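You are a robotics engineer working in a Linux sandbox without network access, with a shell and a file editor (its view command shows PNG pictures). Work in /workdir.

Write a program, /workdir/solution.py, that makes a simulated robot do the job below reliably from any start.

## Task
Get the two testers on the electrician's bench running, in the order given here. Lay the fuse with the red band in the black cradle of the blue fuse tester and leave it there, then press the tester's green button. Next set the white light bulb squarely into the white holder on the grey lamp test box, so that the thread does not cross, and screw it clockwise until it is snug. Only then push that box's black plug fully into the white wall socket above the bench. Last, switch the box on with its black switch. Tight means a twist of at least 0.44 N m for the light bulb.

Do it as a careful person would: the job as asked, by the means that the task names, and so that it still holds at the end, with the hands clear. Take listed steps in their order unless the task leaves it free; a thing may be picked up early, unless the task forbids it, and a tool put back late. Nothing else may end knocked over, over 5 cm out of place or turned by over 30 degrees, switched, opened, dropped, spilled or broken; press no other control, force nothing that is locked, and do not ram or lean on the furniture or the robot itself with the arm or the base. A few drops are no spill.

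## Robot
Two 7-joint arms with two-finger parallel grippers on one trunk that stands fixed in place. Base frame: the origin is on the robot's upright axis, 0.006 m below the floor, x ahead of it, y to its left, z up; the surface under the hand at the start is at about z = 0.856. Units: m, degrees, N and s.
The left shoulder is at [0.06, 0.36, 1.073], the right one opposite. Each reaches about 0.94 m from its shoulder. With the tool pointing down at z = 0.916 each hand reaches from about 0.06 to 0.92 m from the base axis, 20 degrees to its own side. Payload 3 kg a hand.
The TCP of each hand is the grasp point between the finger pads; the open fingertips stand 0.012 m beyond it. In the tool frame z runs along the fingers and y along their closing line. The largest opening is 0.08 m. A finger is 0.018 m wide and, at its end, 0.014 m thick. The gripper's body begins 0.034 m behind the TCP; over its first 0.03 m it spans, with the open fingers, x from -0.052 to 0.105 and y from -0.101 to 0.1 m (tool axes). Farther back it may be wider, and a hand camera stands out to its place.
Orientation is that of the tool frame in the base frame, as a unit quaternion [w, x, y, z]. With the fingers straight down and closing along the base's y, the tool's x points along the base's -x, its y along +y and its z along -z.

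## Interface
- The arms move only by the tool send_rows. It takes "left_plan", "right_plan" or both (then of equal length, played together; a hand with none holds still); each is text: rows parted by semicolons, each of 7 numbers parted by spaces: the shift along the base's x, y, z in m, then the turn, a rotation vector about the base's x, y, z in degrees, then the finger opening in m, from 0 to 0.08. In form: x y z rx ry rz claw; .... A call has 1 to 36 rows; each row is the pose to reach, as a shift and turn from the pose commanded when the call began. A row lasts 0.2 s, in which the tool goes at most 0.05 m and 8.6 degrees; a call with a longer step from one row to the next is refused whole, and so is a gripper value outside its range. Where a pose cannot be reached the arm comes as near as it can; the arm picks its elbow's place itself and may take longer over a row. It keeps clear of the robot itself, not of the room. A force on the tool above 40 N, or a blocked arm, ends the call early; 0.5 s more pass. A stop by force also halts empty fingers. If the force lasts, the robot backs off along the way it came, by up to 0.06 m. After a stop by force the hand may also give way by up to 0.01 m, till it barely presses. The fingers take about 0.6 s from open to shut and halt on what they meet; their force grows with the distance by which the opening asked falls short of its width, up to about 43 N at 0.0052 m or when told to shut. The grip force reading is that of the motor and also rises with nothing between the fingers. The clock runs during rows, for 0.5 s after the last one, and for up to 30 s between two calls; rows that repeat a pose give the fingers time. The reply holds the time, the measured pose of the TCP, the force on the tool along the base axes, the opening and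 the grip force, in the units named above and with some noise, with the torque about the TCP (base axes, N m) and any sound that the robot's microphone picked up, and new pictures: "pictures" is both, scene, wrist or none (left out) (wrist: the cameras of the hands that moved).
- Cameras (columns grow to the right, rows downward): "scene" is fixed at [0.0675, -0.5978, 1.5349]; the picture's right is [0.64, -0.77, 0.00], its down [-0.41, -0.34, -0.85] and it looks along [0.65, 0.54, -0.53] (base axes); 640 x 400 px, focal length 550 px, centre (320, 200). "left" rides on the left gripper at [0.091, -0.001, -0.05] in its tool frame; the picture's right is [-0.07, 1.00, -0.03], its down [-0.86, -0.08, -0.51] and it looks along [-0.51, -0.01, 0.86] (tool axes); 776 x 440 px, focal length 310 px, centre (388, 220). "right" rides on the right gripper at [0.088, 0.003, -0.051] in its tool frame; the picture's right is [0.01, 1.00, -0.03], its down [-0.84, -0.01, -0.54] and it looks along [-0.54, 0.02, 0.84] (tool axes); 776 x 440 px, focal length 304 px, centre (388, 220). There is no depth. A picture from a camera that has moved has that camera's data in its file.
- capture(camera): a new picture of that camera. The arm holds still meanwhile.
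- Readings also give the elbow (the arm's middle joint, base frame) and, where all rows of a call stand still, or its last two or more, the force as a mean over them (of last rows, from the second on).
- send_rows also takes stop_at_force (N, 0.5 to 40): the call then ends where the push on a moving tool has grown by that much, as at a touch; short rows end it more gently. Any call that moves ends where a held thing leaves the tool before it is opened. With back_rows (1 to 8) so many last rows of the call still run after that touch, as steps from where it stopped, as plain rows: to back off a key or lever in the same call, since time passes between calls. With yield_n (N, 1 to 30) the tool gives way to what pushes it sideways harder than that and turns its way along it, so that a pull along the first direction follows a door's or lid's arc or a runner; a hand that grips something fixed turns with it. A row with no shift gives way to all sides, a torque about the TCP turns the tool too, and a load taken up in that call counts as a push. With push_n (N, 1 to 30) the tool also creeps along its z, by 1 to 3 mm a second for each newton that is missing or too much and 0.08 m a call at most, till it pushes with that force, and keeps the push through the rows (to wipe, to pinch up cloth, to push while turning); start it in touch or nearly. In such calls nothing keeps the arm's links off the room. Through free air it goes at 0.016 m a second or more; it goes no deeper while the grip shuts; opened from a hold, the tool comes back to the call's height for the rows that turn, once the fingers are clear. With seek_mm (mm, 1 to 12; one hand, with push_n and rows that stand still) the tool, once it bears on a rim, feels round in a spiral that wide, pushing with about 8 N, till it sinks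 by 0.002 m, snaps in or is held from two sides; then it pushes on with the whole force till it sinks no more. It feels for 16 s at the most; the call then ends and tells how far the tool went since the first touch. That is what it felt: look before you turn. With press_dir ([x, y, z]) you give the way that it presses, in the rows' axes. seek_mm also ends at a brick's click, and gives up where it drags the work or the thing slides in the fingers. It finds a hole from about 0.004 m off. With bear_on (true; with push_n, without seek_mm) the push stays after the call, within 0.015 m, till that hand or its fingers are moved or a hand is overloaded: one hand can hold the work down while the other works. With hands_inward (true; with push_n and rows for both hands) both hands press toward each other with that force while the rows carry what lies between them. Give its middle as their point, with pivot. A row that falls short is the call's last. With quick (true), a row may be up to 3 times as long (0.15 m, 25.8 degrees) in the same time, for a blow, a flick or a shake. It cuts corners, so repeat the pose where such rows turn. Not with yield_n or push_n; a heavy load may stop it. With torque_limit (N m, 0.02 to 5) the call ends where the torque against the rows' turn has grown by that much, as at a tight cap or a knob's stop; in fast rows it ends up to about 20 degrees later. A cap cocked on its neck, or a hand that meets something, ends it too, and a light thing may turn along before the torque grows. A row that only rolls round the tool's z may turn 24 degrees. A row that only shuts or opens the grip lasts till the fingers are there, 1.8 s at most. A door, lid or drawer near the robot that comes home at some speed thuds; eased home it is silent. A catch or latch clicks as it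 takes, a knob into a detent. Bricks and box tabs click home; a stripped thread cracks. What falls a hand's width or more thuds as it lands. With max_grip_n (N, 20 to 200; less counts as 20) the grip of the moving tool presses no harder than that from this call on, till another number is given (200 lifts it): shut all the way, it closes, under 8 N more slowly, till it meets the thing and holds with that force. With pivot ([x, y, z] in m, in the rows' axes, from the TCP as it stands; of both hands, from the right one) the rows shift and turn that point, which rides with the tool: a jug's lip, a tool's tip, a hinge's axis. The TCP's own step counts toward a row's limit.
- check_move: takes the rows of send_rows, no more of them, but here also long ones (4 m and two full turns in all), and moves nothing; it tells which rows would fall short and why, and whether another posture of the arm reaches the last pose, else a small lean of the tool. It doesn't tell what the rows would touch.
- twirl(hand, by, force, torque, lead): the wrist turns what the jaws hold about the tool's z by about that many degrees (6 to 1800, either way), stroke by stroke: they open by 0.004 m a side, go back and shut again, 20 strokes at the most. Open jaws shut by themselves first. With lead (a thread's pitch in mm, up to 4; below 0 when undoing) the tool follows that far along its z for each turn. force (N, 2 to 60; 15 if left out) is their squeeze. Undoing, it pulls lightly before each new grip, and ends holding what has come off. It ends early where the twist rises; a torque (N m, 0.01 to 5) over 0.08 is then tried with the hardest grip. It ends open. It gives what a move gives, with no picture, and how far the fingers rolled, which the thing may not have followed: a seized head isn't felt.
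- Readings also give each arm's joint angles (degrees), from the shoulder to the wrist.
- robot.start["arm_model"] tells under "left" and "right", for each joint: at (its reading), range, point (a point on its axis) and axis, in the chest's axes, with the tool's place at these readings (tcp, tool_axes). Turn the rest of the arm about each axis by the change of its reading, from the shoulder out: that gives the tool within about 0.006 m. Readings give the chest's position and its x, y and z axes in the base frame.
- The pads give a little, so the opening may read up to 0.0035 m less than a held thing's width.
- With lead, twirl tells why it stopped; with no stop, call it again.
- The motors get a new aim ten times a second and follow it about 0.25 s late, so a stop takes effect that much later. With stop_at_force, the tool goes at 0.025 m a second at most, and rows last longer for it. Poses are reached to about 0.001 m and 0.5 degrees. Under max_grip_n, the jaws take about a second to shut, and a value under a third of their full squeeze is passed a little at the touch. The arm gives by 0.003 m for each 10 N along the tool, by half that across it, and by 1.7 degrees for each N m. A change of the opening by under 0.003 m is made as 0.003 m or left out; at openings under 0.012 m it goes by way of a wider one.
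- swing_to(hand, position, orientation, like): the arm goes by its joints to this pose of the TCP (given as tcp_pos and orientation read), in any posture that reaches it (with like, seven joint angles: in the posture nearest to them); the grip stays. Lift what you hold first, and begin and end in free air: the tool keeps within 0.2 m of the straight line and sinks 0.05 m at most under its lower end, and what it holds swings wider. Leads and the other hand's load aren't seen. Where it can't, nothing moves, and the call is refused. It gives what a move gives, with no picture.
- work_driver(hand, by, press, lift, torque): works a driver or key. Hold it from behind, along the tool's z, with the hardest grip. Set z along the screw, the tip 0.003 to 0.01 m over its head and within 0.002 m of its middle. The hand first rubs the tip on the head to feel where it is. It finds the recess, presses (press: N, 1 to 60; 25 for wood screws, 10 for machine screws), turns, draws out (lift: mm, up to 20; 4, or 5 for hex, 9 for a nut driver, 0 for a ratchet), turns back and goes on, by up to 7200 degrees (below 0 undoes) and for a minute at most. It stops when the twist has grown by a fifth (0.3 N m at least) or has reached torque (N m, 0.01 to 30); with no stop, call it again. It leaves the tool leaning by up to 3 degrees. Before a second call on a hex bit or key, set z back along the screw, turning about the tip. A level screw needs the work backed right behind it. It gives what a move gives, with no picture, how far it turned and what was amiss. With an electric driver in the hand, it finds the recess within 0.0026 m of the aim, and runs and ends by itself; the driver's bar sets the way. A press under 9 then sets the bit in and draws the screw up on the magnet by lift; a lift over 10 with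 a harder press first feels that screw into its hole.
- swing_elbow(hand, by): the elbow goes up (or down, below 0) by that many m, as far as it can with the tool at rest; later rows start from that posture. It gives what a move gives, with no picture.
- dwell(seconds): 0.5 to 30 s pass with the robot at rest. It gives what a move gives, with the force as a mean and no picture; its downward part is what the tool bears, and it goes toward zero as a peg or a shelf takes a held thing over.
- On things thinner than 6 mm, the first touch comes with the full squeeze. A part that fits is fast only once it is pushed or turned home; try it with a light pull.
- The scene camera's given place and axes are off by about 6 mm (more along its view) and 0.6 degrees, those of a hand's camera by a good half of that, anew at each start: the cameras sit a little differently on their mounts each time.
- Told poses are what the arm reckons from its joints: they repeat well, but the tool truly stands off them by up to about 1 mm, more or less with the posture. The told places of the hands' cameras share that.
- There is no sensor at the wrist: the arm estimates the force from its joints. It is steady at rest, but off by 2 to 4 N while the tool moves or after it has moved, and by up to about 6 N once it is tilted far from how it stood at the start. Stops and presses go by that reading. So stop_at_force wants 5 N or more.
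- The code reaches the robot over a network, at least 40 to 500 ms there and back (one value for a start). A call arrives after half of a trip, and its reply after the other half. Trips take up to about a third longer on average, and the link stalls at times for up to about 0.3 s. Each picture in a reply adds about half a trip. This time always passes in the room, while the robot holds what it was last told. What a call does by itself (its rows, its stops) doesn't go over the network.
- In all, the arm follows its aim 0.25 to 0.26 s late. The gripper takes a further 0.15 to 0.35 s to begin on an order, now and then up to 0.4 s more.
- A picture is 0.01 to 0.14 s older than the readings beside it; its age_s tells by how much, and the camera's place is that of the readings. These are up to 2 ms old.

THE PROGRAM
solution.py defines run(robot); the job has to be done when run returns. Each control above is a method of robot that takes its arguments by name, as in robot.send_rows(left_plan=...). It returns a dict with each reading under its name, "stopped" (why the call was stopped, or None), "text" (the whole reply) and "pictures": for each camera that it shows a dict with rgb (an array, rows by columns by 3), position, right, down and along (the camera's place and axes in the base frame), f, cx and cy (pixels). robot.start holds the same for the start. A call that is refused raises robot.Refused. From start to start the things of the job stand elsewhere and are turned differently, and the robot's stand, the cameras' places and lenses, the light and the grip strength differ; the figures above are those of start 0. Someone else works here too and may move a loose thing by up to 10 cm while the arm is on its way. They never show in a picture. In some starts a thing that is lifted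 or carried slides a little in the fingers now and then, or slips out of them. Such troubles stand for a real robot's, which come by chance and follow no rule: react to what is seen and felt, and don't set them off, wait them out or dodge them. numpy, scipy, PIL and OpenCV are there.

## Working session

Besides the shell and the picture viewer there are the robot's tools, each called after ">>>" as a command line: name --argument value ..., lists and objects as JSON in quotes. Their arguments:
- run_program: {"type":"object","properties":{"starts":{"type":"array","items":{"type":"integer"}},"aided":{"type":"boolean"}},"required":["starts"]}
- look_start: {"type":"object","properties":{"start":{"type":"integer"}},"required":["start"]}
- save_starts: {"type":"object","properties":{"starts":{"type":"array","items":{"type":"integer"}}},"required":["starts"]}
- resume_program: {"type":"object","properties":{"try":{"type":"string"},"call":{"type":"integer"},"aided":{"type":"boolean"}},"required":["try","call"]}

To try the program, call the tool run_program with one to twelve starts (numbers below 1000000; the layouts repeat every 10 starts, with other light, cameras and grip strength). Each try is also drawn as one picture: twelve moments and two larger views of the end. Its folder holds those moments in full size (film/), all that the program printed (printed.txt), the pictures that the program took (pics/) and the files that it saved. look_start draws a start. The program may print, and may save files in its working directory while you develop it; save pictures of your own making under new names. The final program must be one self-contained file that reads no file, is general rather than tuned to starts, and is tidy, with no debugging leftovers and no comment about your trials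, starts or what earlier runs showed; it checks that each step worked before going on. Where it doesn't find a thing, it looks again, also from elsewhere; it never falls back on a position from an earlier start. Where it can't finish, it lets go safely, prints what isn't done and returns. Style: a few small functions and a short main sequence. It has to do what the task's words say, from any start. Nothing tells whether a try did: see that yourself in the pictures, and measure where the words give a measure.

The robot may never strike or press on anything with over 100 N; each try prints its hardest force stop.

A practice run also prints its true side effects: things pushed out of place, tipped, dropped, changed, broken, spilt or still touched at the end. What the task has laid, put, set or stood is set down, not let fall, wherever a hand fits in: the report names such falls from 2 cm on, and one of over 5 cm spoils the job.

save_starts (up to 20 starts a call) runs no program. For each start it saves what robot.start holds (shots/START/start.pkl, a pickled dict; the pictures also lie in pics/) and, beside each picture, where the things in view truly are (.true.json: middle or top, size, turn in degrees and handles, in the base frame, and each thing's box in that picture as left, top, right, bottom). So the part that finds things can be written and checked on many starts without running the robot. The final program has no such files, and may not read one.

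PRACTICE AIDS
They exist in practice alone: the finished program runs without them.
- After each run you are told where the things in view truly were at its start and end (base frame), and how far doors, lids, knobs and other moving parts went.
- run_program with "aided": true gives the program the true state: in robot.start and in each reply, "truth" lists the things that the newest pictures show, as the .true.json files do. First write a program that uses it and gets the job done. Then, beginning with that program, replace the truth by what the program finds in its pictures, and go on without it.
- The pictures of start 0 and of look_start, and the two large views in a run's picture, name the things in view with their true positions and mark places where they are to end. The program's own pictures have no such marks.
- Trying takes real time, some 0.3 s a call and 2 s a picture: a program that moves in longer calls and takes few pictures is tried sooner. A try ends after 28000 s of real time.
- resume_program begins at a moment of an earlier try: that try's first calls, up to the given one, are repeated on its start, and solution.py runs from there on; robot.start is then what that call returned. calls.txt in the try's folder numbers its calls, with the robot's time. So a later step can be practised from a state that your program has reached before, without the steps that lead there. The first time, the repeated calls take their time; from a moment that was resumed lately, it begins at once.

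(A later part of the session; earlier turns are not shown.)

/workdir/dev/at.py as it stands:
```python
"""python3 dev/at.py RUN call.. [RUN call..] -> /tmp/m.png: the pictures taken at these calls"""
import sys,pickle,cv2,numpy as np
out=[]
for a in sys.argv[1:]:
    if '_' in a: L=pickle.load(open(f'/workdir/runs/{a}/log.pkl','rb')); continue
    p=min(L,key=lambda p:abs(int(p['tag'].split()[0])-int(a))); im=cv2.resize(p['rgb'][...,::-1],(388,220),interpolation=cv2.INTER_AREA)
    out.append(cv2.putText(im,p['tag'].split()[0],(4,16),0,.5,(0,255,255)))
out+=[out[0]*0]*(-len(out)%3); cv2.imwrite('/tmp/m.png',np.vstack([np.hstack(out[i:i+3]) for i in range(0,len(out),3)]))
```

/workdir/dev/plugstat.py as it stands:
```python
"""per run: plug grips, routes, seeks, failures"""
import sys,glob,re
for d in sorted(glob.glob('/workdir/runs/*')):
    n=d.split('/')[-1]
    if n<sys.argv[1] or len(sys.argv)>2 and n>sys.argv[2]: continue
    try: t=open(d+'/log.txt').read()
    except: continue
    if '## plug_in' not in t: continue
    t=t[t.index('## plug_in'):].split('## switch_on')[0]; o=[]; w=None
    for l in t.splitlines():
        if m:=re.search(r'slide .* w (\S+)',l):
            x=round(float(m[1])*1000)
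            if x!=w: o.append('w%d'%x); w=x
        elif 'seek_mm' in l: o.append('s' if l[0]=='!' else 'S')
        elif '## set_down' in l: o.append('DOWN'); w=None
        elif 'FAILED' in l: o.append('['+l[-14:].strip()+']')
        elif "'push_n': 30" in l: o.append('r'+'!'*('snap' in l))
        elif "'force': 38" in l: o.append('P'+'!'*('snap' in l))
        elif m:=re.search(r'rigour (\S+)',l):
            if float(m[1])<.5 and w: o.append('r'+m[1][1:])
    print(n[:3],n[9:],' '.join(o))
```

```bash
cd /workdir; python3 dev/plugstat.py 073 2>&1 | tail | cut -c1-220; A='## plug_in' W=150 dev/lg 073_start158 '^[!]|FAILED|chose|slide|route|fit plug|held|fit box' 2>&1 | head -70
```

```text
073 138 w36 r.29 s r!
073 142 w40 s r r
073 144 w54 DOWN w54 s r!
073 147 w40 s r!
073 148 w57 DOWN [s no clear way] w53 r.26 S r!
073 149 w54 DOWN w40 s r!
073 156 w36 s r! [ped on its way]
073 158 w37 [ped on its way] w36 DOWN [s no clear way] [s no clear way] [s no clear way] [s no clear way] [s no clear way] [s no clear way] [s no clear way]
=== 073_start158
# route 2571 rigour 0.48 5
#28 [158] fit plug sup 0.73 ev 179 err [-0.7 -2.5 -0.7] yaw 112 tilt 1.2 (true 113 1)
#29 [158] fit plug sup 0.73 ev 178 err [-0.7 -2.5 -0.7] yaw 112 tilt 1.2 (true 113 1)
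# chose cost 5.3 23/40/0.6 -> -2/50/-0.8 gap 5 13 open 0.050
#31 [167] held plug sup 0.44 ev 11 err [1.9 -3. -1.3] yaw 120 tilt 5.3 (true 117 3)
# slide [0.5 2.8 0.5] [-0.2 -0. -9.8] w 0.0367
# chose cost 0.0 -2/50/-0.8 -> -2/50/-0.8 gap 13 open 0.047
# chose cost 0.0 -2/50/-0.8 -> -2/50/-0.8 gap 13 open 0.047
# route 2870 rigour 0.54 15
!171 swing_to r t 349.1 [0.8935, -0.3551, 0.9753] F [0.3, 2.3, -2.2] M [0.04, -0.08, 0.0] w 0.0367 dq 10.6 stopped (right hand): the force on the tool
#! FAILED the right arm was stopped on its way
#32 [173] held plug sup 0.43 ev 10 err [1.2 -3.6 -0.5] yaw 113 tilt 21.2 (true 110 16)
# slide [0.3 -0.1 0.1] [0.1 -0. -0.2] w 0.0364
# chose cost 6.5 37/40/0.6 -> 37/40/0.6 gap 11 open 0.046
# chose cost 6.5 37/40/0.6 -> 37/40/0.6 gap 11 open 0.046
#33 [176] held plug sup 0.47 ev 14 err [1.5 -2.4 -0.3] yaw 127 tilt 0.1 (true 125 5)
# slide [-0. -0.9 0.4] [-0. 0. -0.] w 0.036
!177 r t 357.9 [0.8431, -0.2197, 0.8936] F [1.3, -1.9, -0.3] M [0.27, 0.06, 0.04] w 0.036 {'force': 6} 
#34 [190] fit plug sup 0.65 ev 136 err [-0.3 -2.9 -2.4] yaw 128 tilt 51.1 (true 132 57)
#35 [190] fit plug sup 0.70 ev 147 err [0.5 -3.9 -1.7] yaw 131 tilt 57.5 (true 132 57)
#36 [196] fit plug sup 0.70 ev 149 err [-0.6 -2.3 -1.] yaw 130 tilt 56.2 (true 132 57)
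#37 [196] fit plug sup 0.69 ev 141 err [-0.2 -2.8 -0.6] yaw 132 tilt 59.4 (true 132 57)
#! FAILED the right hand finds no clear way
#38 [202] fit plug sup 0.71 ev 154 err [-0.9 -2.3 -1.] yaw 129 tilt 55.6 (true 132 57)
#39 [202] fit plug sup 0.71 ev 153 err [-0.7 -2.4 -1.] yaw 130 tilt 55.9 (true 132 57)
#! FAILED the right hand finds no clear way
#40 [208] fit plug sup 0.67 ev 136 err [-0.9 -2.3 -0.8] yaw 130 tilt 56.3 (true 132 57)
#41 [208] fit plug sup 0.66 ev 131 err [-0.6 -2.6 -0.5] yaw 132 tilt 58.7 (true 132 57)
#! FAILED the right hand finds no clear way
#42 [214] fit plug sup 0.69 ev 144 err [-0.2 -2.7 -1.] yaw 131 tilt 56.7 (true 132 57)
#43 [214] fit plug sup 0.69 ev 144 err [-0.3 -2.7 -1.] yaw 131 tilt 56.7 (true 132 57)
#! FAILED the right hand finds no clear way
#44 [220] fit plug sup 0.71 ev 153 err [-0.6 -2.4 -0.9] yaw 130 tilt 56.4 (true 132 57)
#45 [220] fit plug sup 0.71 ev 148 err [-0.4 -2.6 -0.8] yaw 131 tilt 57.3 (true 132 57)
#! FAILED the right hand finds no clear way
#46 [226] fit plug sup 0.68 ev 141 err [-0.8 -2.3 -0.9] yaw 130 tilt 56.5 (true 132 57)
#47 [226] fit plug sup 0.68 ev 138 err [-0.7 -2.6 -0.6] yaw 131 tilt 58.5 (true 132 57)
#! FAILED the right hand finds no clear way
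#48 [232] fit plug sup 0.68 ev 140 err [-0.4 -2.7 -1.] yaw 131 tilt 57.0 (true 132 57)
#49 [232] fit plug sup 0.67 ev 134 err [-0.2 -2.9 -0.8] yaw 131 tilt 58.7 (true 132 57)
#! FAILED the right hand finds no clear way
```

```bash
cd /workdir; A='## plug_in' W=150 dev/lg 073_start148 '^[!]|FAILED|chose|slide|route|fit plug|held|fit box' 2>&1 | head -70
```

```text
=== 073_start148
# route 7421 rigour 0.10 5
#48 [278] fit plug sup 0.76 ev 194 err [0.4 -0.6 0.4] yaw 113 tilt 1.0 (true 113 1)
#49 [278] fit plug sup 0.76 ev 194 err [0.4 -0.6 0.4] yaw 113 tilt 1.0 (true 113 1)
# chose cost 21.2 -45/50/0.8 -> -30/50/0.8 gap 3 15 open 0.070
#51 [289] held plug sup 0.59 ev 22 err [-1.2 0.1 -0.8] yaw 112 tilt 0.8 (true 112 5)
# slide [-0.4 3.1 -0.7] [-0.7 0. 0.5] w 0.0572
# chose cost 0.0 -29/50/0.8 -> -29/50/0.8 gap 16 open 0.067
# chose cost 0.0 -29/50/0.8 -> -29/50/0.8 gap 16 open 0.067
#52 [291] held plug sup 0.62 ev 25 err [-1.2 0.2 -1.1] yaw 127 tilt 0.9 (true 128 5)
# slide [-0.2 0.5 0.2] [-0.3 0.1 0.2] w 0.0572
!292 r t 602.9 [0.8636, -0.2498, 0.8806] F [0.0, 0.9, 2.9] M [0.14, 0.19, -0.03] w 0.0572 {'force': 6} 
#53 [306] fit plug sup 0.73 ev 177 err [0.1 -0.1 0.5] yaw 105 tilt 1.6 (true 105 1)
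#54 [306] fit plug sup 0.73 ev 176 err [0.1 -0.1 0.5] yaw 105 tilt 1.6 (true 105 1)
# chose cost -6.2 -35/38/-0.6 -> 30/66/0.5 gap 8 29 open 0.074
#! FAILED the right hand finds no clear way
#56 [314] held plug sup 0.73 ev 47 err [0.7 -0.4 -0.4] yaw 105 tilt 1.0 (true 106 0)
# slide [-0.6 0.1 0.9] [0. -0.4 -0.] w 0.0529
# chose cost 0.0 30/66/0.5 -> 30/66/0.5 gap 29 open 0.063
# chose cost 0.0 30/66/0.5 -> 30/66/0.5 gap 29 open 0.063
# route 4488 rigour 0.26 7
#57 [329] held plug sup 0.61 ev 34 err [-0.8 0.3 -0.2] yaw -94 tilt 90.7 (true -97 93)
# slide [1.3 0.3 -1.9] [-0.4 1.7 0.] w 0.0527
#58 [330] held plug sup 0.67 ev 41 err [-0.8 -1.1 0.7] yaw -96 tilt 92.2 (true -97 94)
# slide [0.5 -0.4 -0.3] [-0.1 2. -0.5] w 0.0527
!332 r t 691.7 [0.8792, -0.465, 1.0199] F [2.2, 0.1, 1.2] M [0.13, -0.11, 0.05] w 0.0527 {'force': 6} 
#60 [334] held plug sup 0.55 ev 27 err [-0.6 -0.3 0.] yaw -93 tilt 89.7 (true -93 90)
# slide [-0.3 0.2 0.3] [-0.1 0.9 0.1] w 0.0529
!335 r t 715.5 [0.8924, -0.4686, 1.0222] F [-26.5, 8.4, -7.6] M [-0.21, -0.05, -0.02] w 0.0529 {'push_n': 30} snap 
#61 [349] fit plug sup 0.70 ev 144 err [0.9 -0.2 -0.6] yaw -93 tilt 90.2 (true -92 90)
#62 [349] fit plug sup 0.70 ev 144 err [0.9 -0.2 -0.6] yaw -93 tilt 90.2 (true -92 90)
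# chose cost 3.4 39/0/-0.0 -> 25/0/-0.0 gap 38 open 0.080
# chose cost 1.6 69/47/0.7 -> 32/17/0.1 gap 7 open 0.030
!388 r t 813.0 [0.8396, -0.5271, 0.8905] F [0.8, 0.1, 0.4] M [0.11, -0.07, 0.01] w 0.0297 click 
```

```bash
cd /workdir; grep -nE '^!|^## |FAILED|route' runs/073_start148/log.txt | cut -c1-230 | head -40; echo; grep -nE '^!|^## |FAILED|route' runs/073_start156/log.txt | cut -c1-230 | head -40;  echo; grep -nE '^!|^## |FAILED|route' runs/073_start149/log.txt | cut -c1-200 | head -40
```

```text
1:## find_the_bench call 0 cpu 1
28:## lay_the_fuse call 19 cpu 23
97:!70 send_rows l t 138.2 [0.5102, 0.1937, 0.9136] F [-1.4, 0.6, 1.4] M [-0.05, 0.06, -0.14] w 0.0157 q [29, 2, -10, 143, 19, 32, 93]  {'stop_at_force': 6}  stopped in row 12 (left hand): the force on the tool changed by as much 
111:## press_the_button call 80 cpu 39
118:!85 send_rows l t 164.8 [0.5945, 0.1488, 0.9088] F [0.0, 1.5, 2.8] M [0.0, 0.04, -0.1] w 0.0 q [20, 17, 2, 122, 0, 41, -98]  {'stop_at_force': 10} click stopped in row 12 (left hand): the force on the tool changed by as much a
120:## fit_the_bulb call 86 cpu 40
156:!114 swing_to r t 224.6 [0.6355, -0.2478, 1.0246] F [0.0, 1.4, 0.5] M [0.18, 0.02, -0.07] w 0.0043 q [9, 13, 5, 108, -8, 66, 13] dq 5.2   stopped (right hand): the held thing left the tool; the commanded pose is now the measur
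157:#! FAILED the right arm was stopped on its way
159:## fit_the_bulb call 115 cpu 49
272:!158 swing_to r t 308.2 [0.6346, -0.3554, 0.9138] F [-0.4, 0.9, 0.8] M [0.07, 0.09, 0.08] w 0.057 q [6, 16, 0, 124, -44, 43, -59] dq 4.3   stopped (right hand): the force on the tool passed its limit at 56 N (the readings are 
273:#! FAILED the right arm was stopped on its way
283:## set_down call 162 cpu 66
284:!163 send_rows r t 315.7 [0.6047, -0.3769, 0.8853] F [-1.0, 2.4, 3.3] M [0.07, -0.09, 0.09] w 0.057 q [2, 16, 1, 129, -52, 39, -57]  {'stop_at_force': 6}  stopped in row 14 (right hand): the force on the tool changed by as muc
287:## fit_the_bulb call 165 cpu 66
383:## set_down call 190 cpu 77
384:!191 send_rows r t 374.4 [0.7027, -0.2045, 0.8854] F [-0.4, 0.9, 3.0] M [0.12, 0.01, 0.2] w 0.057 q [16, 31, 0, 104, -22, 44, -71]  {'stop_at_force': 6}  stopped in row 14 (right hand): the force on the tool changed by as much
437:!232 send_rows r t 441.6 [0.7463, -0.4183, 1.0258] F [1.1, -0.1, 1.1] M [0.08, -0.08, 0.08] w 0.0575 q [-67, 47, 68, 100, -5, 48, -75]  {'stop_at_force': 6}  stopped in row 6 (right hand): the force on the tool changed by as m
444:!236 send_rows r t 446.5 [0.7503, -0.4188, 1.0257] F [0.4, -0.2, 1.7] M [0.06, -0.2, 0.08] w 0.0575 q [-66, 47, 68, 99, -6, 48, -75]  {'stop_at_force': 6}  stopped in row 6 (right hand): the force on the tool changed by as muc
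451:!240 send_rows r t 453.2 [0.7503, -0.4202, 1.0055] F [1.6, 0.0, 1.6] M [0.06, -0.07, 0.11] w 0.057 q [-66, 49, 66, 100, -6, 46, -76]  {'stop_at_force': 6}  stopped in row 16 (right hand): the force on the tool changed by as mu
473:!259 send_rows r t 512.2 [0.7498, -0.4193, 1.0047] F [-0.8, 0.7, 3.5] M [0.06, -0.02, -0.06] w 0.057 q [-43, 24, 40, 120, 5, 4, -31]  {'torque_limit': 0.68}  stopped in row 28 (right hand): the torque grew by the amount asked;
479:!264 send_rows r t 521.0 [0.75, -0.4211, 1.0046] F [-1.2, -0.6, 1.8] M [-0.01, -0.24, -0.07] w 0.0581 q [-65, 47, 65, 100, -3, 46, -78]  {'torque_limit': 0.68}  stopped in row 3 (right hand): the torque grew by the amount aske
484:## plug_in call 267 cpu 83
485:# route 7421 rigour 0.10 5
592:## set_down call 291 cpu 118
593:!292 send_rows r t 602.9 [0.8636, -0.2498, 0.8806] F [0.0, 0.9, 2.9] M [0.14, 0.19, -0.03] w 0.0572 q [44, 62, -46, 86, -12, 10, -110]  {'stop_at_force': 6}  stopped in row 14 (right hand): the force on the tool changed by as 
620:#! FAILED the right hand finds no clear way
626:# route 4488 rigour 0.26 7
649:!332 send_rows r t 691.7 [0.8792, -0.465, 1.0199] F [2.2, 0.1, 1.2] M [0.13, -0.11, 0.05] w 0.0527 q [-57, 67, 67, 86, -3, 14, -187]  {'stop_at_force': 6}  stopped in row 11 (right hand): the force on the tool changed by as mu
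654:!335 send_rows r t 715.5 [0.8924, -0.4686, 1.0222] F [-26.5, 8.4, -7.6] M [-0.21, -0.05, -0.02] w 0.0529 q [-54, 67, 65, 81, -9, 17, -183]  {'push_n': 30, 'press_dir': [0.9988646608134821, -0.047385812272635094, -0.00489634284
671:## switch_on call 349 cpu 149
777:!388 send_rows r t 813.0 [0.8396, -0.5271, 0.8905] F [0.8, 0.1, 0.4] M [0.11, -0.07, 0.01] w 0.0297 q [-46, 66, 52, 68, -42, 53, 90]   click 

1:## find_the_bench call 0 cpu 1
29:## lay_the_fuse call 20 cpu 23
88:!62 send_rows l t 115.6 [0.4061, 0.2249, 0.9049] F [0.9, 0.1, 1.2] M [-0.1, 0.18, -0.1] w 0.0157 q [-23, -16, 43, 160, 50, 38, -116]  {'stop_at_force': 6}  stopped in row 11 (left hand): the force on the tool changed by as much
102:## press_the_button call 72 cpu 37
109:!77 send_rows l t 141.1 [0.4869, 0.1741, 0.8995] F [1.6, -0.5, 3.6] M [0.09, 0.19, -0.03] w 0.0 q [15, 3, 8, 144, -1, 33, 19]  {'stop_at_force': 10} click stopped in row 11 (left hand): the force on the tool changed by as much
111:## fit_the_bulb call 78 cpu 37
157:!111 send_rows r t 203.4 [0.6325, -0.3051, 0.9953] F [-1.9, -1.0, 2.3] M [0.15, -0.33, -0.24] w 0.0568 q [8, 3, -1, 136, 39, 17, -57]  {'stop_at_force': 6}  stopped in row 15 (right hand): the force on the tool changed by as m
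179:!130 send_rows r t 266.4 [0.632, -0.3047, 0.9946] F [-2.8, -2.0, 0.8] M [0.19, -0.16, -0.6] w 0.0571 q [32, 3, -27, 135, -41, 20, 65]  {'torque_limit': 0.68}  stopped in row 30 (right hand): the torque grew by the amount asked
185:!135 send_rows r t 274.4 [0.6335, -0.3049, 0.9955] F [-1.5, 0.7, 2.1] M [-0.04, -0.03, -0.57] w 0.058 q [17, 3, -9, 136, 40, 16, -56]  {'torque_limit': 0.68}  stopped in row 3 (right hand): the torque grew by the amount asked;
190:## plug_in call 138 cpu 46
240:!167 send_rows r t 329.4 [0.7516, -0.4271, 1.0103] F [-4.5, -4.7, 2.3] M [0.08, 0.53, 0.07] w 0.0358 q [-57, 40, 51, 124, 160, 73, -200]  {'stop_at_force': 6}  stopped in row 8 (right hand): the force on the tool changed by as
241:!168 send_rows r t 333.9 [0.7616, -0.4278, 1.0105] F [-5.9, -5.6, -0.4] M [0.07, 0.49, 0.19] w 0.0358 q [-56, 40, 50, 122, 160, 72, -200]  {'push_n': 12, 'press_dir': [0.9984276752236253, -0.056055127754256286, -6.123233995736
245:!170 send_rows r t 340.2 [0.7683, -0.4291, 1.0101] F [-30.1, -5.8, 5.4] M [0.4, 0.39, 0.06] w 0.0356 q [-53, 40, 47, 120, 161, 72, -200]  {'push_n': 30, 'press_dir': [0.9987149090398374, -0.044583117260641514, -0.0241013716803
250:!175 swing_to r t 349.9 [0.7107, -0.348, 1.0311] F [-17.7, -4.9, 6.6] M [-0.41, 0.18, -1.66] w 0.0515 q [-40, 22, 28, 119, 102, 65, -133] dq 32.1   stopped (right hand): the force on the tool passed its limit at 40 N (the read
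251:#! FAILED the right arm was stopped on its way
252:## plug_in call 175 cpu 55
277:## switch_on call 195 cpu 63
381:!232 send_rows r t 454.8 [0.684, -0.3987, 0.8776] F [0.0, -1.5, 0.0] M [0.36, -0.14, -0.23] w 0.0297 q [-10, 24, 6, 122, -1, 19, 96]   click 

1:## find_the_bench call 0 cpu 1
30:## lay_the_fuse call 21 cpu 23
72:#! FAILED the red fuse is no longer where it was
74:## lay_the_fuse call 54 cpu 33
192:## set_down call 91 cpu 44
193:!92 send_rows r t 176.9 [0.8441, 0.0907, 0.9241] F [-0.8, 0.1, 2.2] M [-0.03, 0.14, -0.07] w 0.0575 q [26, 67, 8, 49, -2, 25, -10]  {'stop_at_force': 6}  stopped in row 14 (right hand): the force 
239:!126 send_rows l t 234.6 [0.4855, 0.3387, 0.9078] F [2.2, -0.6, -0.4] M [0.0, 0.31, 0.09] w 0.0156 q [8, -4, -6, 152, 17, 32, -95]  {'stop_at_force': 6}  stopped in row 12 (left hand): the force o
253:## press_the_button call 136 cpu 50
260:!141 send_rows l t 261.4 [0.5762, 0.3079, 0.904] F [-0.8, -0.4, 5.0] M [-0.03, -0.01, 0.15] w 0.0 q [2, 10, 3, 134, -1, 36, -135]  {'stop_at_force': 10} click stopped in row 12 (left hand): the fo
262:## fit_the_bulb call 142 cpu 50
308:!175 send_rows r t 321.2 [0.7583, -0.0839, 0.9989] F [-2.3, 1.5, 0.6] M [-0.13, -0.01, -0.05] w 0.0575 q [29, 28, -10, 106, -22, 8, 33]  {'stop_at_force': 6}  stopped in row 16 (right hand): the f
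330:!194 send_rows r t 382.3 [0.7584, -0.084, 0.9986] F [0.5, 0.8, 2.6] M [0.2, 0.1, -0.24] w 0.0575 q [58, 41, -40, 87, -18, 46, 84]  {'torque_limit': 0.68}  stopped in row 29 (right hand): the torqu
336:!199 send_rows r t 390.3 [0.7589, -0.0839, 0.9986] F [-0.7, 2.2, 1.2] M [-0.22, 0.1, -0.62] w 0.0581 q [34, 29, -16, 106, -20, 8, 34]  {'torque_limit': 0.68}  stopped in row 3 (right hand): the to
341:## plug_in call 202 cpu 56
441:## set_down call 222 cpu 82
442:!223 send_rows r t 454.3 [0.9139, -0.403, 0.8796] F [-0.8, 0.8, 1.7] M [-0.05, 0.04, -0.14] w 0.0537 q [-6, 60, 4, 63, 6, 30, -15]  {'stop_at_force': 6}  stopped in row 14 (right hand): the force 
492:!259 send_rows r t 515.3 [0.944, -0.2405, 1.0143] F [0.6, 2.1, 5.5] M [-0.32, 0.47, -0.62] w 0.0401 q [-33, 93, 88, 64, 10, 17, -193]  {'stop_at_force': 6}  stopped in row 10 (right hand): the for
493:!260 send_rows r t 518.6 [0.9513, -0.2379, 1.0146] F [-0.6, 3.1, 5.2] M [-0.31, 0.24, -0.54] w 0.0401 q [-31, 93, 88, 62, 10, 15, -192]  {'push_n': 12, 'press_dir': [0.9905167871275136, 0.13739175
497:!262 send_rows r t 525.0 [0.9589, -0.238, 1.0145] F [-25.4, 0.0, 4.8] M [-0.38, 0.11, -0.82] w 0.0401 q [-28, 94, 89, 57, 8, 17, -192]  {'push_n': 30, 'press_dir': [0.9998736251132145, -0.01566357
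513:## switch_on call 275 cpu 94
548:!305 send_rows r t 603.1 [0.6804, -0.19, 0.8833] F [0.5, -0.8, 2.3] M [0.13, 0.06, -0.13] w 0.0299 q [-2, 34, 20, 100, -13, 55, -167]   click 
```

```bash
cd /workdir; grep -nE '^ ?!?(16[5-9]|17[0-8]) ' runs/073_start158/log.txt | cut -c1-330; python3 dev/at.py 073_start158 167 173 176 2>&1 | tail -3 | cut -c1-200
```

```text
242:!171 swing_to r t 349.1 [0.8935, -0.3551, 0.9753] F [0.3, 2.3, -2.2] M [0.04, -0.08, 0.0] w 0.0367 q [29, 51, -35, 80, 59, 17, 114] dq 10.6   stopped (right hand): the force on the tool passed its limit at 40 N (the readings are from after the stop); the commanded pose is
256:!177 send_rows r t 357.9 [0.8431, -0.2197, 0.8936] F [1.3, -1.9, -0.3] M [0.27, 0.06, 0.04] w 0.036 q [20, 47, -12, 85, 68, 25, 100]  {'stop_at_force': 6}  stopped in row 13 (right hand): the force on the tool changed by as much as was asked; the commanded pose now lies on the row's li
```

View /tmp/m.png

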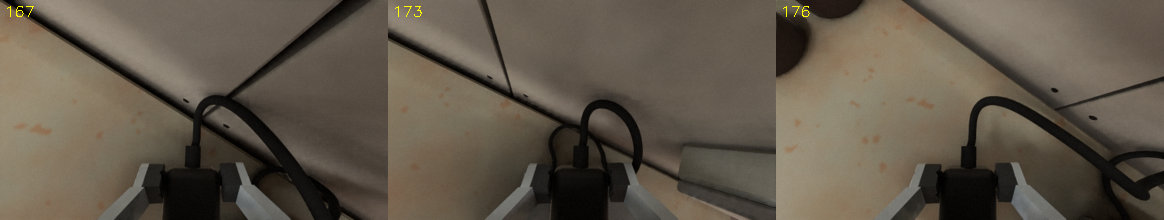

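```bash
cd /workdir; sed -n 225,262p runs/073_start158/log.txt | cut -c1-210; python3 dev/t_swing.py 073_start158 29 168 171 2>&1 | tail -20 | cut -c1-200; cat dev/t_swing.py | head -50
```

```text
.160 swing_to r t 319.1 [0.8636, -0.2943, 0.9574] F [-0.1, 0.4, 0.3] M [0.21, 0.05, -0.07] w 0.0796 q [43, 53, -46, 86, 64, 21, 101] dq 2.1   
.161 swing_to r t 320.4 [0.8714, -0.2931, 0.9317] F [1.4, 0.3, -0.3] M [0.14, -0.05, -0.14] w 0.0796 q [36, 55, -44, 81, 85, 35, 101] dq 1.5   
.162 send_rows r t 322.3 [0.8713, -0.2932, 0.9318] F [1.2, 0.2, 0.1] M [0.13, -0.06, -0.1] w 0.0497 q [36, 55, -44, 81, 85, 35, 101]    
.163 picture 39
#30 [163] confirm plug sup 0.70 ev 52 err [ 0.2 -1.1 -1.4] yaw 113 tilt 1.2 (true 113 1)
.164 send_rows r t 328.7 [0.9018, -0.2795, 0.8936] F [0.5, 0.6, 1.4] M [-0.06, 0.08, -0.04] w 0.0497 q [32, 64, -41, 70, 85, 35, 105]  {'stop_at_force': 9}  
.165 send_rows r t 330.5 [0.9019, -0.2787, 0.8931] F [-0.6, 1.2, -1.5] M [0.04, -0.18, -0.06] w 0.0367 q [32, 64, -41, 70, 85, 35, 105]    
.166 send_rows r t 331.8 [0.9025, -0.2788, 0.9061] F [0.3, 0.9, -1.8] M [0.07, -0.07, -0.06] w 0.0367 q [32, 62, -41, 70, 84, 35, 106]    
.167 picture 40
#31 [167] held plug sup 0.44 ev 11 err [ 1.9 -3.  -1.3] yaw 120 tilt 5.3 (true 117 3)
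#    slide [0.5 2.8 0.5] [-0.2 -0.  -9.8] w 0.0367
# chose cost 0.0 head -2 lean 50 xz -0.8 -> head -2 lean 50 xz -0.8 gap 13 open 0.047
# chose cost 0.0 head -2 lean 50 xz -0.8 -> head -2 lean 50 xz -0.8 gap 13 open 0.047
# route 2870 rigour 0.54 15
.168 swing_to r t 345.8 [0.9017, -0.2853, 0.9299] F [0.9, 0.0, -0.5] M [0.08, 0.06, 0.01] w 0.0367 q [32, 59, -39, 72, 75, 30, 104] dq 1.1   
.169 swing_to r t 347.0 [0.8923, -0.3119, 0.9479] F [1.2, 0.8, -1.9] M [0.1, -0.11, 0.02] w 0.0367 q [29, 52, -32, 79, 59, 20, 109] dq 0.4   
.170 swing_to r t 348.1 [0.8933, -0.3511, 0.9703] F [1.7, 1.4, -1.1] M [0.02, 0.04, -0.08] w 0.0367 q [29, 52, -34, 80, 60, 17, 113] dq 3.1   
!171 swing_to r t 349.1 [0.8935, -0.3551, 0.9753] F [0.3, 2.3, -2.2] M [0.04, -0.08, 0.0] w 0.0367 q [29, 51, -35, 80, 59, 17, 114] dq 10.6   stopped (right hand): the force on the tool passed its limit at 40 N
#! FAILED the right arm was stopped on its way
.172 send_rows r t 350.6 [0.8938, -0.3546, 0.9753] F [0.5, 2.0, -0.5] M [-0.05, 0.16, -0.08] w 0.0364 q [28, 51, -35, 80, 59, 18, 114]    
.173 picture 41
#32 [173] held plug sup 0.43 ev 10 err [ 1.2 -3.6 -0.5] yaw 113 tilt 21.2 (true 110 16)
#    slide [ 0.3 -0.1  0.1] [ 0.1 -0.  -0.2] w 0.0364
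# chose cost 6.5 head 37 lean 40 xz 0.6 -> head 37 lean 40 xz 0.6 gap 11 open 0.046
# chose cost 6.5 head 37 lean 40 xz 0.6 -> head 37 lean 40 xz 0.6 gap 11 open 0.046
.174 swing_to r t 352.6 [0.8891, -0.3282, 0.9741] F [0.5, -0.1, -2.8] M [0.17, -0.03, -0.14] w 0.0364 q [26, 48, -29, 81, 63, 20, 110] dq 0.4   
.175 swing_to r t 353.9 [0.8426, -0.2199, 0.9134] F [1.9, -0.6, -0.4] M [0.14, -0.08, 0.09] w 0.036 q [21, 45, -14, 86, 67, 26, 102] dq 1.0   
.176 picture 42
#33 [176] held plug sup 0.47 ev 14 err [ 1.5 -2.4 -0.3] yaw 127 tilt 0.1 (true 125 5)
#    slide [-0.  -0.9  0.4] [-0.  0. -0.] w 0.036
## set_down call 176 cpu 74
!177 send_rows r t 357.9 [0.8431, -0.2197, 0.8936] F [1.3, -1.9, -0.3] M [0.27, 0.06, 0.04] w 0.036 q [20, 47, -12, 85, 68, 25, 100]  {'stop_at_force': 6}  stopped in row 13 (right hand): the force on the tool 
.178 send_rows r t 360.0 [0.8432, -0.2198, 0.8935] F [1.4, -1.8, -0.6] M [0.28, 0.05, 0.03] w 0.0522 q [20, 47, -12, 85, 68, 25, 100]    
.179 send_rows r t 361.6 [0.8068, -0.2463, 0.9475] F [0.6, 0.0, -0.6] M [0.14, -0.09, 0.02] w 0.0522 q [21, 35, -14, 97, 67, 26, 98]    
## plug_in call 179 cpu 74
.180 swing_to r t 364.3 [0.7981, -0.2464, 0.9675] F [0.6, -0.4, -0.5] M [0.08, 0.1, 0.03] w 0.0522 q [26, 32, -17, 103, 38, 14, 89] dq 0.2   
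.181 swing_to r t 365.8 [0.7879, -0.2376, 0.9717] F [1.4, 0.8, 0.0] M [-0.02, 0.13, -0.16] w 0.0522 q [30, 30, -20, 106, 15, 14, 81] dq 0.4   
.182 swing_to r t 367.3 [0.7751, -0.219, 0.9827] F [1.6, -0.1, 0.4] M [0.1, 0.15, 0.07] w 0.0522 q [34, 28, -24, 108, -11, 13, 72] dq 0.5   
169 [ 29.  52. -32.  79.  59.  20. 109.] 6/41/+0.6 [('drawer c', 0, [-0.0, 0.0, -0.27]), ('lamp tes', 10, [-0.05, 0.02, -0.04])]
170 [ 29.  52. -34.  80.  60.  17. 113.] 0/43/+0.6 [('drawer c', 0, [-0.0, 0.0, -0.27]), ('wall soc', 6, [0.01, 0.09, -0.04])]
171 [ 29.  51. -35.  80.  59.  17. 114.] -1/44/+0.6 [('drawer c', -5, [-0.0, 0.0, -0.27]), ('wall soc', 0, [0.01, 0.09, -0.04])]
"""python3 dev/t_swing.py RUN FIT first last : model clearance along the logged swing postures"""
import sys,re; sys.path.insert(0,'/workdir/dev')
from replay import *
run=sys.argv[1]; b,F=state(run,int(sys.argv[2])); Q=[]
for l in open(glob.glob('/workdir/runs/%s*'%run)[0]+'/log.txt'):
    m=re.match(r'.(\d+) \w+ (.) t .* w (\S+) q \[([^]]*)\]',l)
    if m and int(sys.argv[3])<=int(m[1])<=int(sys.argv[4]): Q.append((m[1],np.radians(eval(m[4])),float(m[3]))); side=m[2]
arm=b.arm if side=='r' else b.use.__self__.idle
if side=='l': b.arm,b.idle=b.idle,b.arm
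bl=b.blocks(PLUG); N=names(bl)
for (n0,a,w),(n,c,w) in zip(Q,Q[1:]):
    arm.width=w; S=arm.body(np.linspace(a,c,12)); g=np.array([gaps(S,[x]) for x in bl]); o=np.argsort(g.min((1,2)))[:3]
    T=arm.chain.forward(c[None])[7][0]; sph=lambda i: apply(inverse(T),S[-1][g[i].min(0).argmin()][:3]).round(2)
    print(n,np.degrees(c).round(),plan._tool(T),[(N[i][:8],round(1000*g[i].min()),sph(i).tolist()) for i in o[:2]])
```

```bash
cd /workdir; sed -n 244,252p runs/073_start156/log.txt | cut -c1-170; grep -n '^#[0-9]' runs/073_start156/log.txt | sed -n 22,34p | cut -c1-110;  python3 dev/t_swing.py 073_start156 26 172 175 2>&1 | tail -20 | cut -c1-200; sed -n 258,274p runs/073_start148/log.txt | cut -c1-170; cat dev/replay.py | head -70
```

```text
#    slide [ 0.4  0.6 -0.3] [-0.6  1.3  0.2] w 0.0358
!170 send_rows r t 340.2 [0.7683, -0.4291, 1.0101] F [-30.1, -5.8, 5.4] M [0.4, 0.39, 0.06] w 0.0356 q [-53, 40, 47, 120, 161, 72, -200]  {'push_n': 30, 'press_dir': [0.9
.171 send_rows r t 342.9 [0.7682, -0.4291, 1.0101] F [-5.5, -6.5, 0.8] M [0.18, 0.49, 0.41] w 0.0515 q [-53, 40, 47, 120, 162, 72, -199]    
.172 send_rows r t 344.6 [0.7102, -0.4258, 1.0078] F [-3.3, -6.2, 0.2] M [-0.1, 0.23, 0.26] w 0.0515 q [-59, 33, 50, 132, 162, 78, -198]    
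.173 swing_to r t 346.9 [0.7255, -0.4013, 1.0346] F [-4.3, -6.3, 0.0] M [0.12, 0.32, 0.01] w 0.0515 q [-52, 28, 41, 127, 143, 75, -174] dq 1.4   
.174 swing_to r t 348.6 [0.716, -0.3515, 1.0347] F [-4.4, -5.0, 2.0] M [0.01, 0.22, -0.54] w 0.0515 q [-41, 23, 29, 120, 108, 68, -140] dq 1.3   
!175 swing_to r t 349.9 [0.7107, -0.348, 1.0311] F [-17.7, -4.9, 6.6] M [-0.41, 0.18, -1.66] w 0.0515 q [-40, 22, 28, 119, 102, 65, -133] dq 32.1   stopped (right hand): 
#! FAILED the right arm was stopped on its way
## plug_in call 175 cpu 55
133:#21 [98] fit bulb sup 0.63 ev 90 err [-0.1  0.  -1.3] yaw -3 tilt 0.9 (true -1 0)
138:#22 [100] confirm bulb sup 0.59 ev 45 err [-0.1 -0.8 -0. ] yaw -0 tilt 0.2 (true -1 0)
143:#23 [104] held bulb sup 0.67 ev 39 err [ 0.4 -0.4 -0.6] yaw 0 tilt 0.2 (true 0 0)
150:#24 [108] held bulb sup 0.51 ev 21 err [-0.1 -0.2 -0.1] yaw -31 tilt 0.5 (true -31 1)
153:#25 [109] held bulb sup 0.54 ev 25 err [ 0.3  0.  -0.6] yaw -31 tilt 0.6 (true -31 1)
155:#26 [109] confirm lamp test box sup 0.75 ev 67 err [-0.9 -0.8 -0.1] yaw -0 tilt 0.0 (true 0 0)
199:#27 [146] fit plug sup 0.68 ev 146 err [-0.6 -0.1 -1.3] yaw -90 tilt 2.3 (true -90 1)
200:#28 [146] fit plug sup 0.68 ev 145 err [-0.6 -0.1 -1.4] yaw -90 tilt 2.2 (true -90 1)
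214:#29 [150] confirm plug sup 0.58 ev 35 err [-0.6 -0.4 -0.6] yaw -90 tilt 1.9 (true -90 1)
219:#30 [154] held plug sup 0.45 ev 13 err [-2.1  0.7 -0.1] yaw -98 tilt 8.7 (true -99 7)
233:#31 [164] held plug sup 0.56 ev 23 err [-0.4 -1.  -1.5] yaw -94 tilt 90.5 (true -95 91)
236:#32 [165] held plug sup 0.58 ev 25 err [-0.3 -1.  -0.9] yaw -94 tilt 91.1 (true -95 91)
238:#33 [165] confirm wall socket sup 0.53 ev 30 err [ 0.8 -0.6  0.9] yaw -3 tilt 0.0 (true -92 90)
173 [ -52.   28.   41.  127.  143.   75. -174.] 18/110/-0.9 [('parts bi', 3, [-0.0, 0.0, -0.27]), ('lamp tes', 19, [0.09, 0.0, -0.07])]
174 [ -41.   23.   29.  120.  108.   68. -140.] 49/94/-1.0 [('parts bi', 3, [-0.0, 0.0, -0.27]), ('lamp tes', 9, [0.09, 0.0, -0.07])]
175 [ -40.   22.   28.  119.  102.   65. -133.] 51/88/-1.0 [('lamp tes', 15, [0.09, 0.0, -0.07]), ('wall soc', 22, [-0.01, -0.09, -0.04])]
# chose cost 0.4 head -73 lean 30 xz 0.5 -> head -73 lean 30 xz 0.5 gap 6 36 open 0.068
.149 swing_to r t 290.4 [0.5703, -0.4089, 0.9607] F [0.6, 0.1, 2.6] M [0.18, -0.09, 0.07] w 0.0797 q [8, 3, -15, 132, 6, 46, -86] dq 3.9   
.150 swing_to r t 292.4 [0.5872, -0.3747, 0.9407] F [-0.2, 1.1, 1.0] M [0.09, -0.12, 0.07] w 0.0797 q [7, 8, -4, 131, -29, 44, -69] dq 1.5   
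.151 swing_to r t 293.7 [0.5968, -0.3526, 0.9299] F [-0.5, 0.3, 0.5] M [0.18, -0.06, -0.01] w 0.0797 q [5, 10, 2, 131, -46, 44, -61] dq 0.6   
.152 send_rows r t 295.4 [0.597, -0.3528, 0.9298] F [-0.8, -0.1, 0.1] M [0.18, -0.06, 0.04] w 0.0678 q [5, 10, 2, 130, -46, 44, -61]    
.153 picture 42
#29 [153] confirm bulb sup 0.75 ev 73 err [-0.5 -0.5 -0.9] yaw 12 tilt 74.9 (true -13 75)
.154 send_rows r t 302.0 [0.6036, -0.3768, 0.8855] F [-1.1, 1.8, 2.3] M [0.09, 0.03, 0.0] w 0.0678 q [4, 16, -1, 130, -51, 39, -58]  {'stop_at_force': 9}  
.155 send_rows r t 304.5 [0.6036, -0.3767, 0.8856] F [-1.0, 1.8, 2.4] M [0.1, 0.03, -0.01] w 0.057 q [4, 16, -1, 130, -51, 39, -58]    
.156 send_rows r t 305.8 [0.6038, -0.3768, 0.897] F [-0.6, 2.7, -0.1] M [-0.07, 0.07, -0.15] w 0.057 q [4, 14, 0, 130, -50, 40, -59]    
.157 picture 43
#30 [157] held bulb sup 0.75 ev 25 err [-0.6 -0.2  0.7] yaw 12 tilt 75.1 (true -12 76)
#    slide [ 0.   0.3 -0.8] [-0.  -0.2  0. ] w 0.057
# chose cost 0.0 head -73 lean 30 xz 0.5 -> head -73 lean 30 xz 0.5 gap 37 open 0.067
!158 swing_to r t 308.2 [0.6346, -0.3554, 0.9138] F [-0.4, 0.9, 0.8] M [0.07, 0.09, 0.08] w 0.057 q [6, 16, 0, 124, -44, 43, -59] dq 4.3   stopped (right hand): the force
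#! FAILED the right arm was stopped on its way
.159 send_rows r t 309.7 [0.6349, -0.3552, 0.9143] F [0.0, 0.2, 0.7] M [0.1, 0.1, 0.05] w 0.057 q [6, 16, 0, 124, -44, 43, -59]    
"""bench state of a run at a fit index, and reasons why options fail"""
import sys; sys.path.insert(0,'/workdir/dev')
import plan
from plan import *
from collections import Counter
def state(run,n):
    d=glob.glob('/workdir/runs/%s*'%run)[0]; F=pickle.load(open(d+'/fits.pkl','rb')); L=pickle.load(open(d+'/log.pkl','rb'))
    TH={t.name:t for t in vars(plan).values() if isinstance(t,Thing)}; b=Bench(Fake())
    for kind,name,fr,V in F[:n+1]:
        if kind=='fit' and 'yellow' not in name and 'blue' not in name: b.frames[TH[name]]=fr
        if kind=='fit' and name=='wall socket': b.ground=raised(fr,-.17)
    r=L[V[-1][0]]['reply']
    for a in(b.arm,b.idle): a.read(r,UPRIGHT)
    TRUE.update(b.frames); return b,F
def names(blocks):
    return [([k for k,c in FURNITURE.items() if np.allclose(c[0],lo)]+[t.name for t in TRUE for c in t.bulk if np.allclose(MM*np.array(c[0]),lo)]+['robot'])[0] for f,lo,hi in blocks]
def reasons(arm,O,blocks,here=False,top=12):
    ex={}; N=names(blocks)
    for o in O:
        path=line([arm.tool if here else o.poses[0],*o.poses]); g=hand_clearance(o.poses,o.opening,blocks)
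        if g>-.005: g=hand_clearance(path,o.opening,blocks)
        if g<-.005 and not here: continue
        key='%s>%s'%(plan._tool(o.poses[1]),plan._tool(o.poses[-1]))
        if g<.003: k='hand %s %.0f'%(N[np.argmin([hand_clearance(path,o.opening,[b]) for b in blocks])],g*1000)
        else:
            S,ok=arm.chain.solve(o.poses[0],SEED_POSTURES); S=[arm.joints] if here else S[ok]
            for n in range(2,len(o.poses)+1):
                P=arm.chain.follow(line([path[0],*o.poses[:n]]),S) if len(S) else []
                if not len(P): break
            if not len(P): k='lost%d'%(n-1) if len(S) else 'unreach'
            else:
                c=np.array([[clearance(arm.chain.limbs(p),[b]) for b in blocks] for p in P]); i=c.min(1).argmax()
                k='%s %d/%d limb %s %.0f gap %.0f'%('OK' if c[i].min()>.005 else 'no',(c.min(1)>.005).sum(),len(P),N[c[i].argmin()],c[i].min()*1000,g*1000)
        ex.setdefault(key,Counter())[k]+=1
    for k,v in sorted(ex.items(),key=lambda e:-sum(s[:2] in('OK','no') for s in e[1]))[:top]: print(' ',k,dict(v.most_common(5)))
def fresh(name):
    G,F=case(name); b=Bench(Fake()); b.ground=G; TRUE.update({vars(plan)[k]:G@v for k,v in F.items()}); TRUE[SOCKET]=G@shift(z=.17); b.frames=dict(TRUE)
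    for a in(b.arm,b.idle): a.move(rest_pose(a))
    return b
def show(b,n,f): f=inverse(b.ground)@f; print(n,place(f).round(3),'yaw %.0f tilt %.0f top->%.0f'%(heading(f[:,0]),angle(f[:3,2],(0,0,1)),heading(f[:,2])))
def perpose(arm,O,blocks,top=10):
    N=names(blocks); R=[]
    for o in O:
        segs=[line([a,a,c]) for a,c in zip(o.poses,o.poses[1:])]; g=[hand_clearance(p,o.opening,blocks) for p in segs]; R.append((min(g),o,g,segs))
    seen=Counter()
    for m,o,g,segs in sorted(R,key=lambda e:-e[0]):
        key='%s>%s'%(plan._tool(o.poses[1]),plan._tool(o.poses[-1])); seen[key]+=1
        if seen[key]>1: continue
        if len(seen)>top: break
        S,ok=arm.chain.solve(o.poses[-1],SEED_POSTURES); L=max([clearance(arm.chain.limbs([s]),blocks) for s in S[ok]],default=-1)
        S,ok=arm.chain.solve(o.poses[0],SEED_POSTURES); L0=max([clearance(arm.chain.limbs([s]),blocks) for s in S[ok]],default=-1)
        print('  c%.1f'%o.cost,key,'limbs %.0f %.0f'%(L0*1000,L*1000),[('%.0f'%(x*1000))+(N[np.argmin([hand_clearance(p,o.opening,[k]) for k in blocks])][:6] if x<.004 else '') for x,p in zip(g,segs)])
def ends(b,grips,lo=-.02):
    e=Errand(PLUG,grips,[]); bl=b.blocks(PLUG); N=names(bl); home=b.frames[SOCKET]@PLUGGED; seen=set()
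    for g in list(e.free_grips(b))[::-1]:
        k=plan._tool(home@g.hold)
        if k in seen: continue
        seen.add(k); out=[]; m=1
        for T in (g.poses[1],home@shift(z=.005)@g.hold,home@shift(z=.028)@g.hold):
            S,ok=b.arm.chain.solve(T,SEED_POSTURES); c=np.array([[clearance(b.arm.chain.limbs([s]),[x]) for x in bl] for s in S[ok]]); h=[hand_clearance([T],.05,[x]) for x in bl]; m=min(m,*h)
            out.append('%.0f %s '%(1000*min(h),N[np.argmin(h)][:6])+('/ %.0f %s'%(1000*c.min(1).max(),N[c[c.min(1).argmax()].argmin()][:6]) if ok.any() else 'unreach'))
        if m>lo: print('  ',plan._tool(g.poses[1]),k,out)
```

```bash
cd /workdir; cat dev/src/bb_things.py; grep -c . /dev/null; for r in 06[5-9] 07[0-3]; do grep -H '^![0-9]* swing_to.*passed its limit' runs/${r}_*/log.txt | sed -E 's/runs\/([0-9a-z_]*)\/log.txt:!([0-9]*).* w ([0-9.]*) .*limit at ([0-9]*) N.*/\1 call \2 w \3 \4N/'; done; ls -d runs/06[5-9]_* runs/07[0-3]_* | wc -l
```

```text
# ---------------------------------------------------------------- the things (sizes in mm)

MM = 0.001
UPRIGHT = np.eye(4)
ALL_WAYS_UP = Rotation.create_group("I").as_matrix()


def rod(radius, start, end, frame=UPRIGHT, sides=24):
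    return MM * apply(frame, lathe([(radius, start), (radius, end)], sides))


def slab(low, high):
    return lattice(MM * np.array(low), MM * np.array(high))


def pads_shape():
    profile = ((-8, -5.4), (10.2, -5.4), (10.2, 9), (0, 12), (-8, 11.5))
    pads = fingers(0.08, MM * np.array([(x, y, z) for y in (0, 8.4) for x, z in profile]))
    return Shape(pads[0], *(part(pad, -8 * LIGHT) for pad in pads))


def fuse_shape(colour):
    def side(normal):
        return abs(normal[0]) < 0.5

    band, white, core = (rod(radius, -end, end, turn(y=90), 8) for radius, end in ((9.4, 3.2), (9.1, 14.9), (9, 23)))
    whole = MM * apply(turn(y=90), lathe([(7.8, -25), (9.3, -23), (9.3, 23), (7.8, 25)], 8))
    return Shape(core, part(band, colour, 0.001, side), part(white, 8 * LIGHT, 0.003, side),
                 part(whole, 25 * BLUE, 0.003))


def tester_shape():
    case = MM * rounded((-124, -19, -50), (33, 111, -9), 8)
    brass = (slab((-101.5, y, -5.5), (-68.5, y + 17.7, -5.3)) for y in (17.15, 57.15))
    return Shape(case, part(case, 4 * BLUE, 0.005), part(rod(9, -6, -1, shift(-1.5)), -5 * RED - 2 * BLUE),
                 part(slab((-15, 24, -8), (15, 94.4, -7.8)), 4 * LIGHT),
                 *(part(contact, 3 * LIGHT - 3 * BLUE) for contact in brass))


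def bulb_shape():
    glass = MM * lathe([(14, -55.5), (29.5, -19.9), (30.2, -0.9), (21.5, 18.2), (9.5, 25)])
    return Shape(glass, part(glass, 6 * LIGHT + 12 * BLUE), part(rod(13, -79.5, -55.5), -10 * LIGHT))


def box_shape():
    case = MM * rounded((-60, -70, -95), (140, 70, -25), 6.5)
    return Shape(case, part(case, 30 * BLUE, 0.006), part(rod(20, -25, 0), 10 * LIGHT),
                 part(rod(15.1, -0.2, 0), -6 * LIGHT), part(slab((79.4, -71, -75), (100.6, -70, -45)), -10 * LIGHT))


def plug_shape():
    body, outlet = MM * rounded((-18, -20, -12), (18, 20, 12), 6.4), shift(z=1.8) @ turn(x=90)
    pins = (MM * apply(shift(x), lathe([(2.35, -12), (2.35, -29), (1, -31)])) for x in (-9.5, 9.5))
    return Shape(body, part(body, -8 * LIGHT), part(rod(5.25, 20, 34.3, outlet), -8 * LIGHT, 0.001),
                 part(rod(3, 34.3, 42, outlet), -8 * LIGHT, bare=lambda normal: abs(normal[1]) < 0.5),
                 *(part(pin, 8 * LIGHT + 12 * BLUE, bare=lambda normal: normal[2] < 0.5, shiny=True) for pin in pins),
                 plain=True)


def socket_shape():
    plate = slab((0, -41.5, -41.5), (6.9, 41.5, 41.5))
    holes = (rod(2.75, 0, 0.3, shift(y=y, z=-0.4) @ turn(y=90)) for y in (-9.5, 9.5))
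    return Shape(plate, part(plate, 8 * LIGHT, 0.004), part(rod(24.1, 0, 0.3, turn(y=90)), 8 * LIGHT, 0.006),
                 *(part(hole, -5 * LIGHT, 0.0006) for hole in holes))


def rests(height, step, tilt=UPRIGHT, span=360):
    return [(height, turn(z=yaw) @ tilt) for yaw in range(0, span, step)]


PADS = pads_shape()
SOCKET = Thing("wall socket", socket_shape(), 0.015, [(0.17, turn(z=yaw)) for yaw in (-10, 0, 10)],
               (30, 30, 15, 0, 0, 10), [((0, -42, -42), (42, 42, 42))])
FUSE, BLUE_FUSE, YELLOW_FUSE = (
    Thing(name + " fuse", fuse_shape(colour), 0.0033, rests(0.009, 30, span=180) + rests(0.051, 30, span=180),
          (10, 10, 4, 0, 3, 20), [((-25, -9, -9), (25, 9, 9))])
    for name, colour in (("red", 4 * RED + BLUE), ("blue", 3 * BLUE), ("yellow", -3 * BLUE - 2 * RED)))
TESTER = Thing("fuse tester", tester_shape(), 0.015, rests(0.05, 20), (10, 10, 3, 0, 0, 20),
               [((-125, -20, -50), (35, 112, -9)), ((-108, 11, -9), (-62, 81, 1)), ((-10, -10, -9), (10, 10, 0))])
BULB = Thing("bulb", bulb_shape(), 0.008,
             rests(0.08, 360) + rests(0.153, 360) + rests(0.033, 30, turn(x=80)) + rests(0.103, 30, turn(x=80)),
             (10, 10, 10, 10, 10, 0),
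             [((-18, -18, 10), (18, 18, 25)), ((-27, -27, -40), (27, 27, 10)), ((-13, -13, -80), (13, 13, -40))])
BOX = Thing("lamp test box", box_shape(), 0.015, rests(0.095, 15), (10, 10, 3, 0, 0, 20),
            [((-60, -70, -95), (140, 70, -25)), ((-19, -19, -25), (19, 19, 0))])
PLUG = Thing("plug", plug_shape(), 0.007,
             [rest for tilt in (0, 35, -30, -60) for rest in rests(0.031 - abs(tilt) / 8000, 30, turn(x=tilt))]
             + rests(0.17, 360, turn(y=-90) @ turn(z=-90)),
             (10, 10, 3, 10, 10, 20), [((-17, -19, -12), (17, 19, 12)), ((-12, -2, -31), (12, 2, -12))], 0.86)

CRADLE = shift(-0.085, 0.046, 0.001) @ turn(z=90)  # the fuse's place, from the tester's button
HOLDER = shift(z=0.06)  # the bulb's place before it is turned, from the holder's mouth
SWITCH = shift(0.09, -0.07, -0.06)  # the lever's pivot, from the holder's mouth
CORD = (0.16, 0, -0.07)  # where the cord leaves the box, from the holder's mouth
SLEEVE = (0, -0.05, 0)  # where the cord leaves the plug
CORD_LENGTH = 0.255  # as far as the cord surely reaches between its stiff ends
PLUGGED = shift(-0.012) @ turn(y=-90) @ turn(z=-90)  # the plug's place with its cord down, from the socket


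0
070_start138 call 177 w 0.0362 52N
073_start148 call 158 w 0.057 56N
073_start156 call 175 w 0.0515 40N
073_start158 call 171 w 0.0367 40N
38
```

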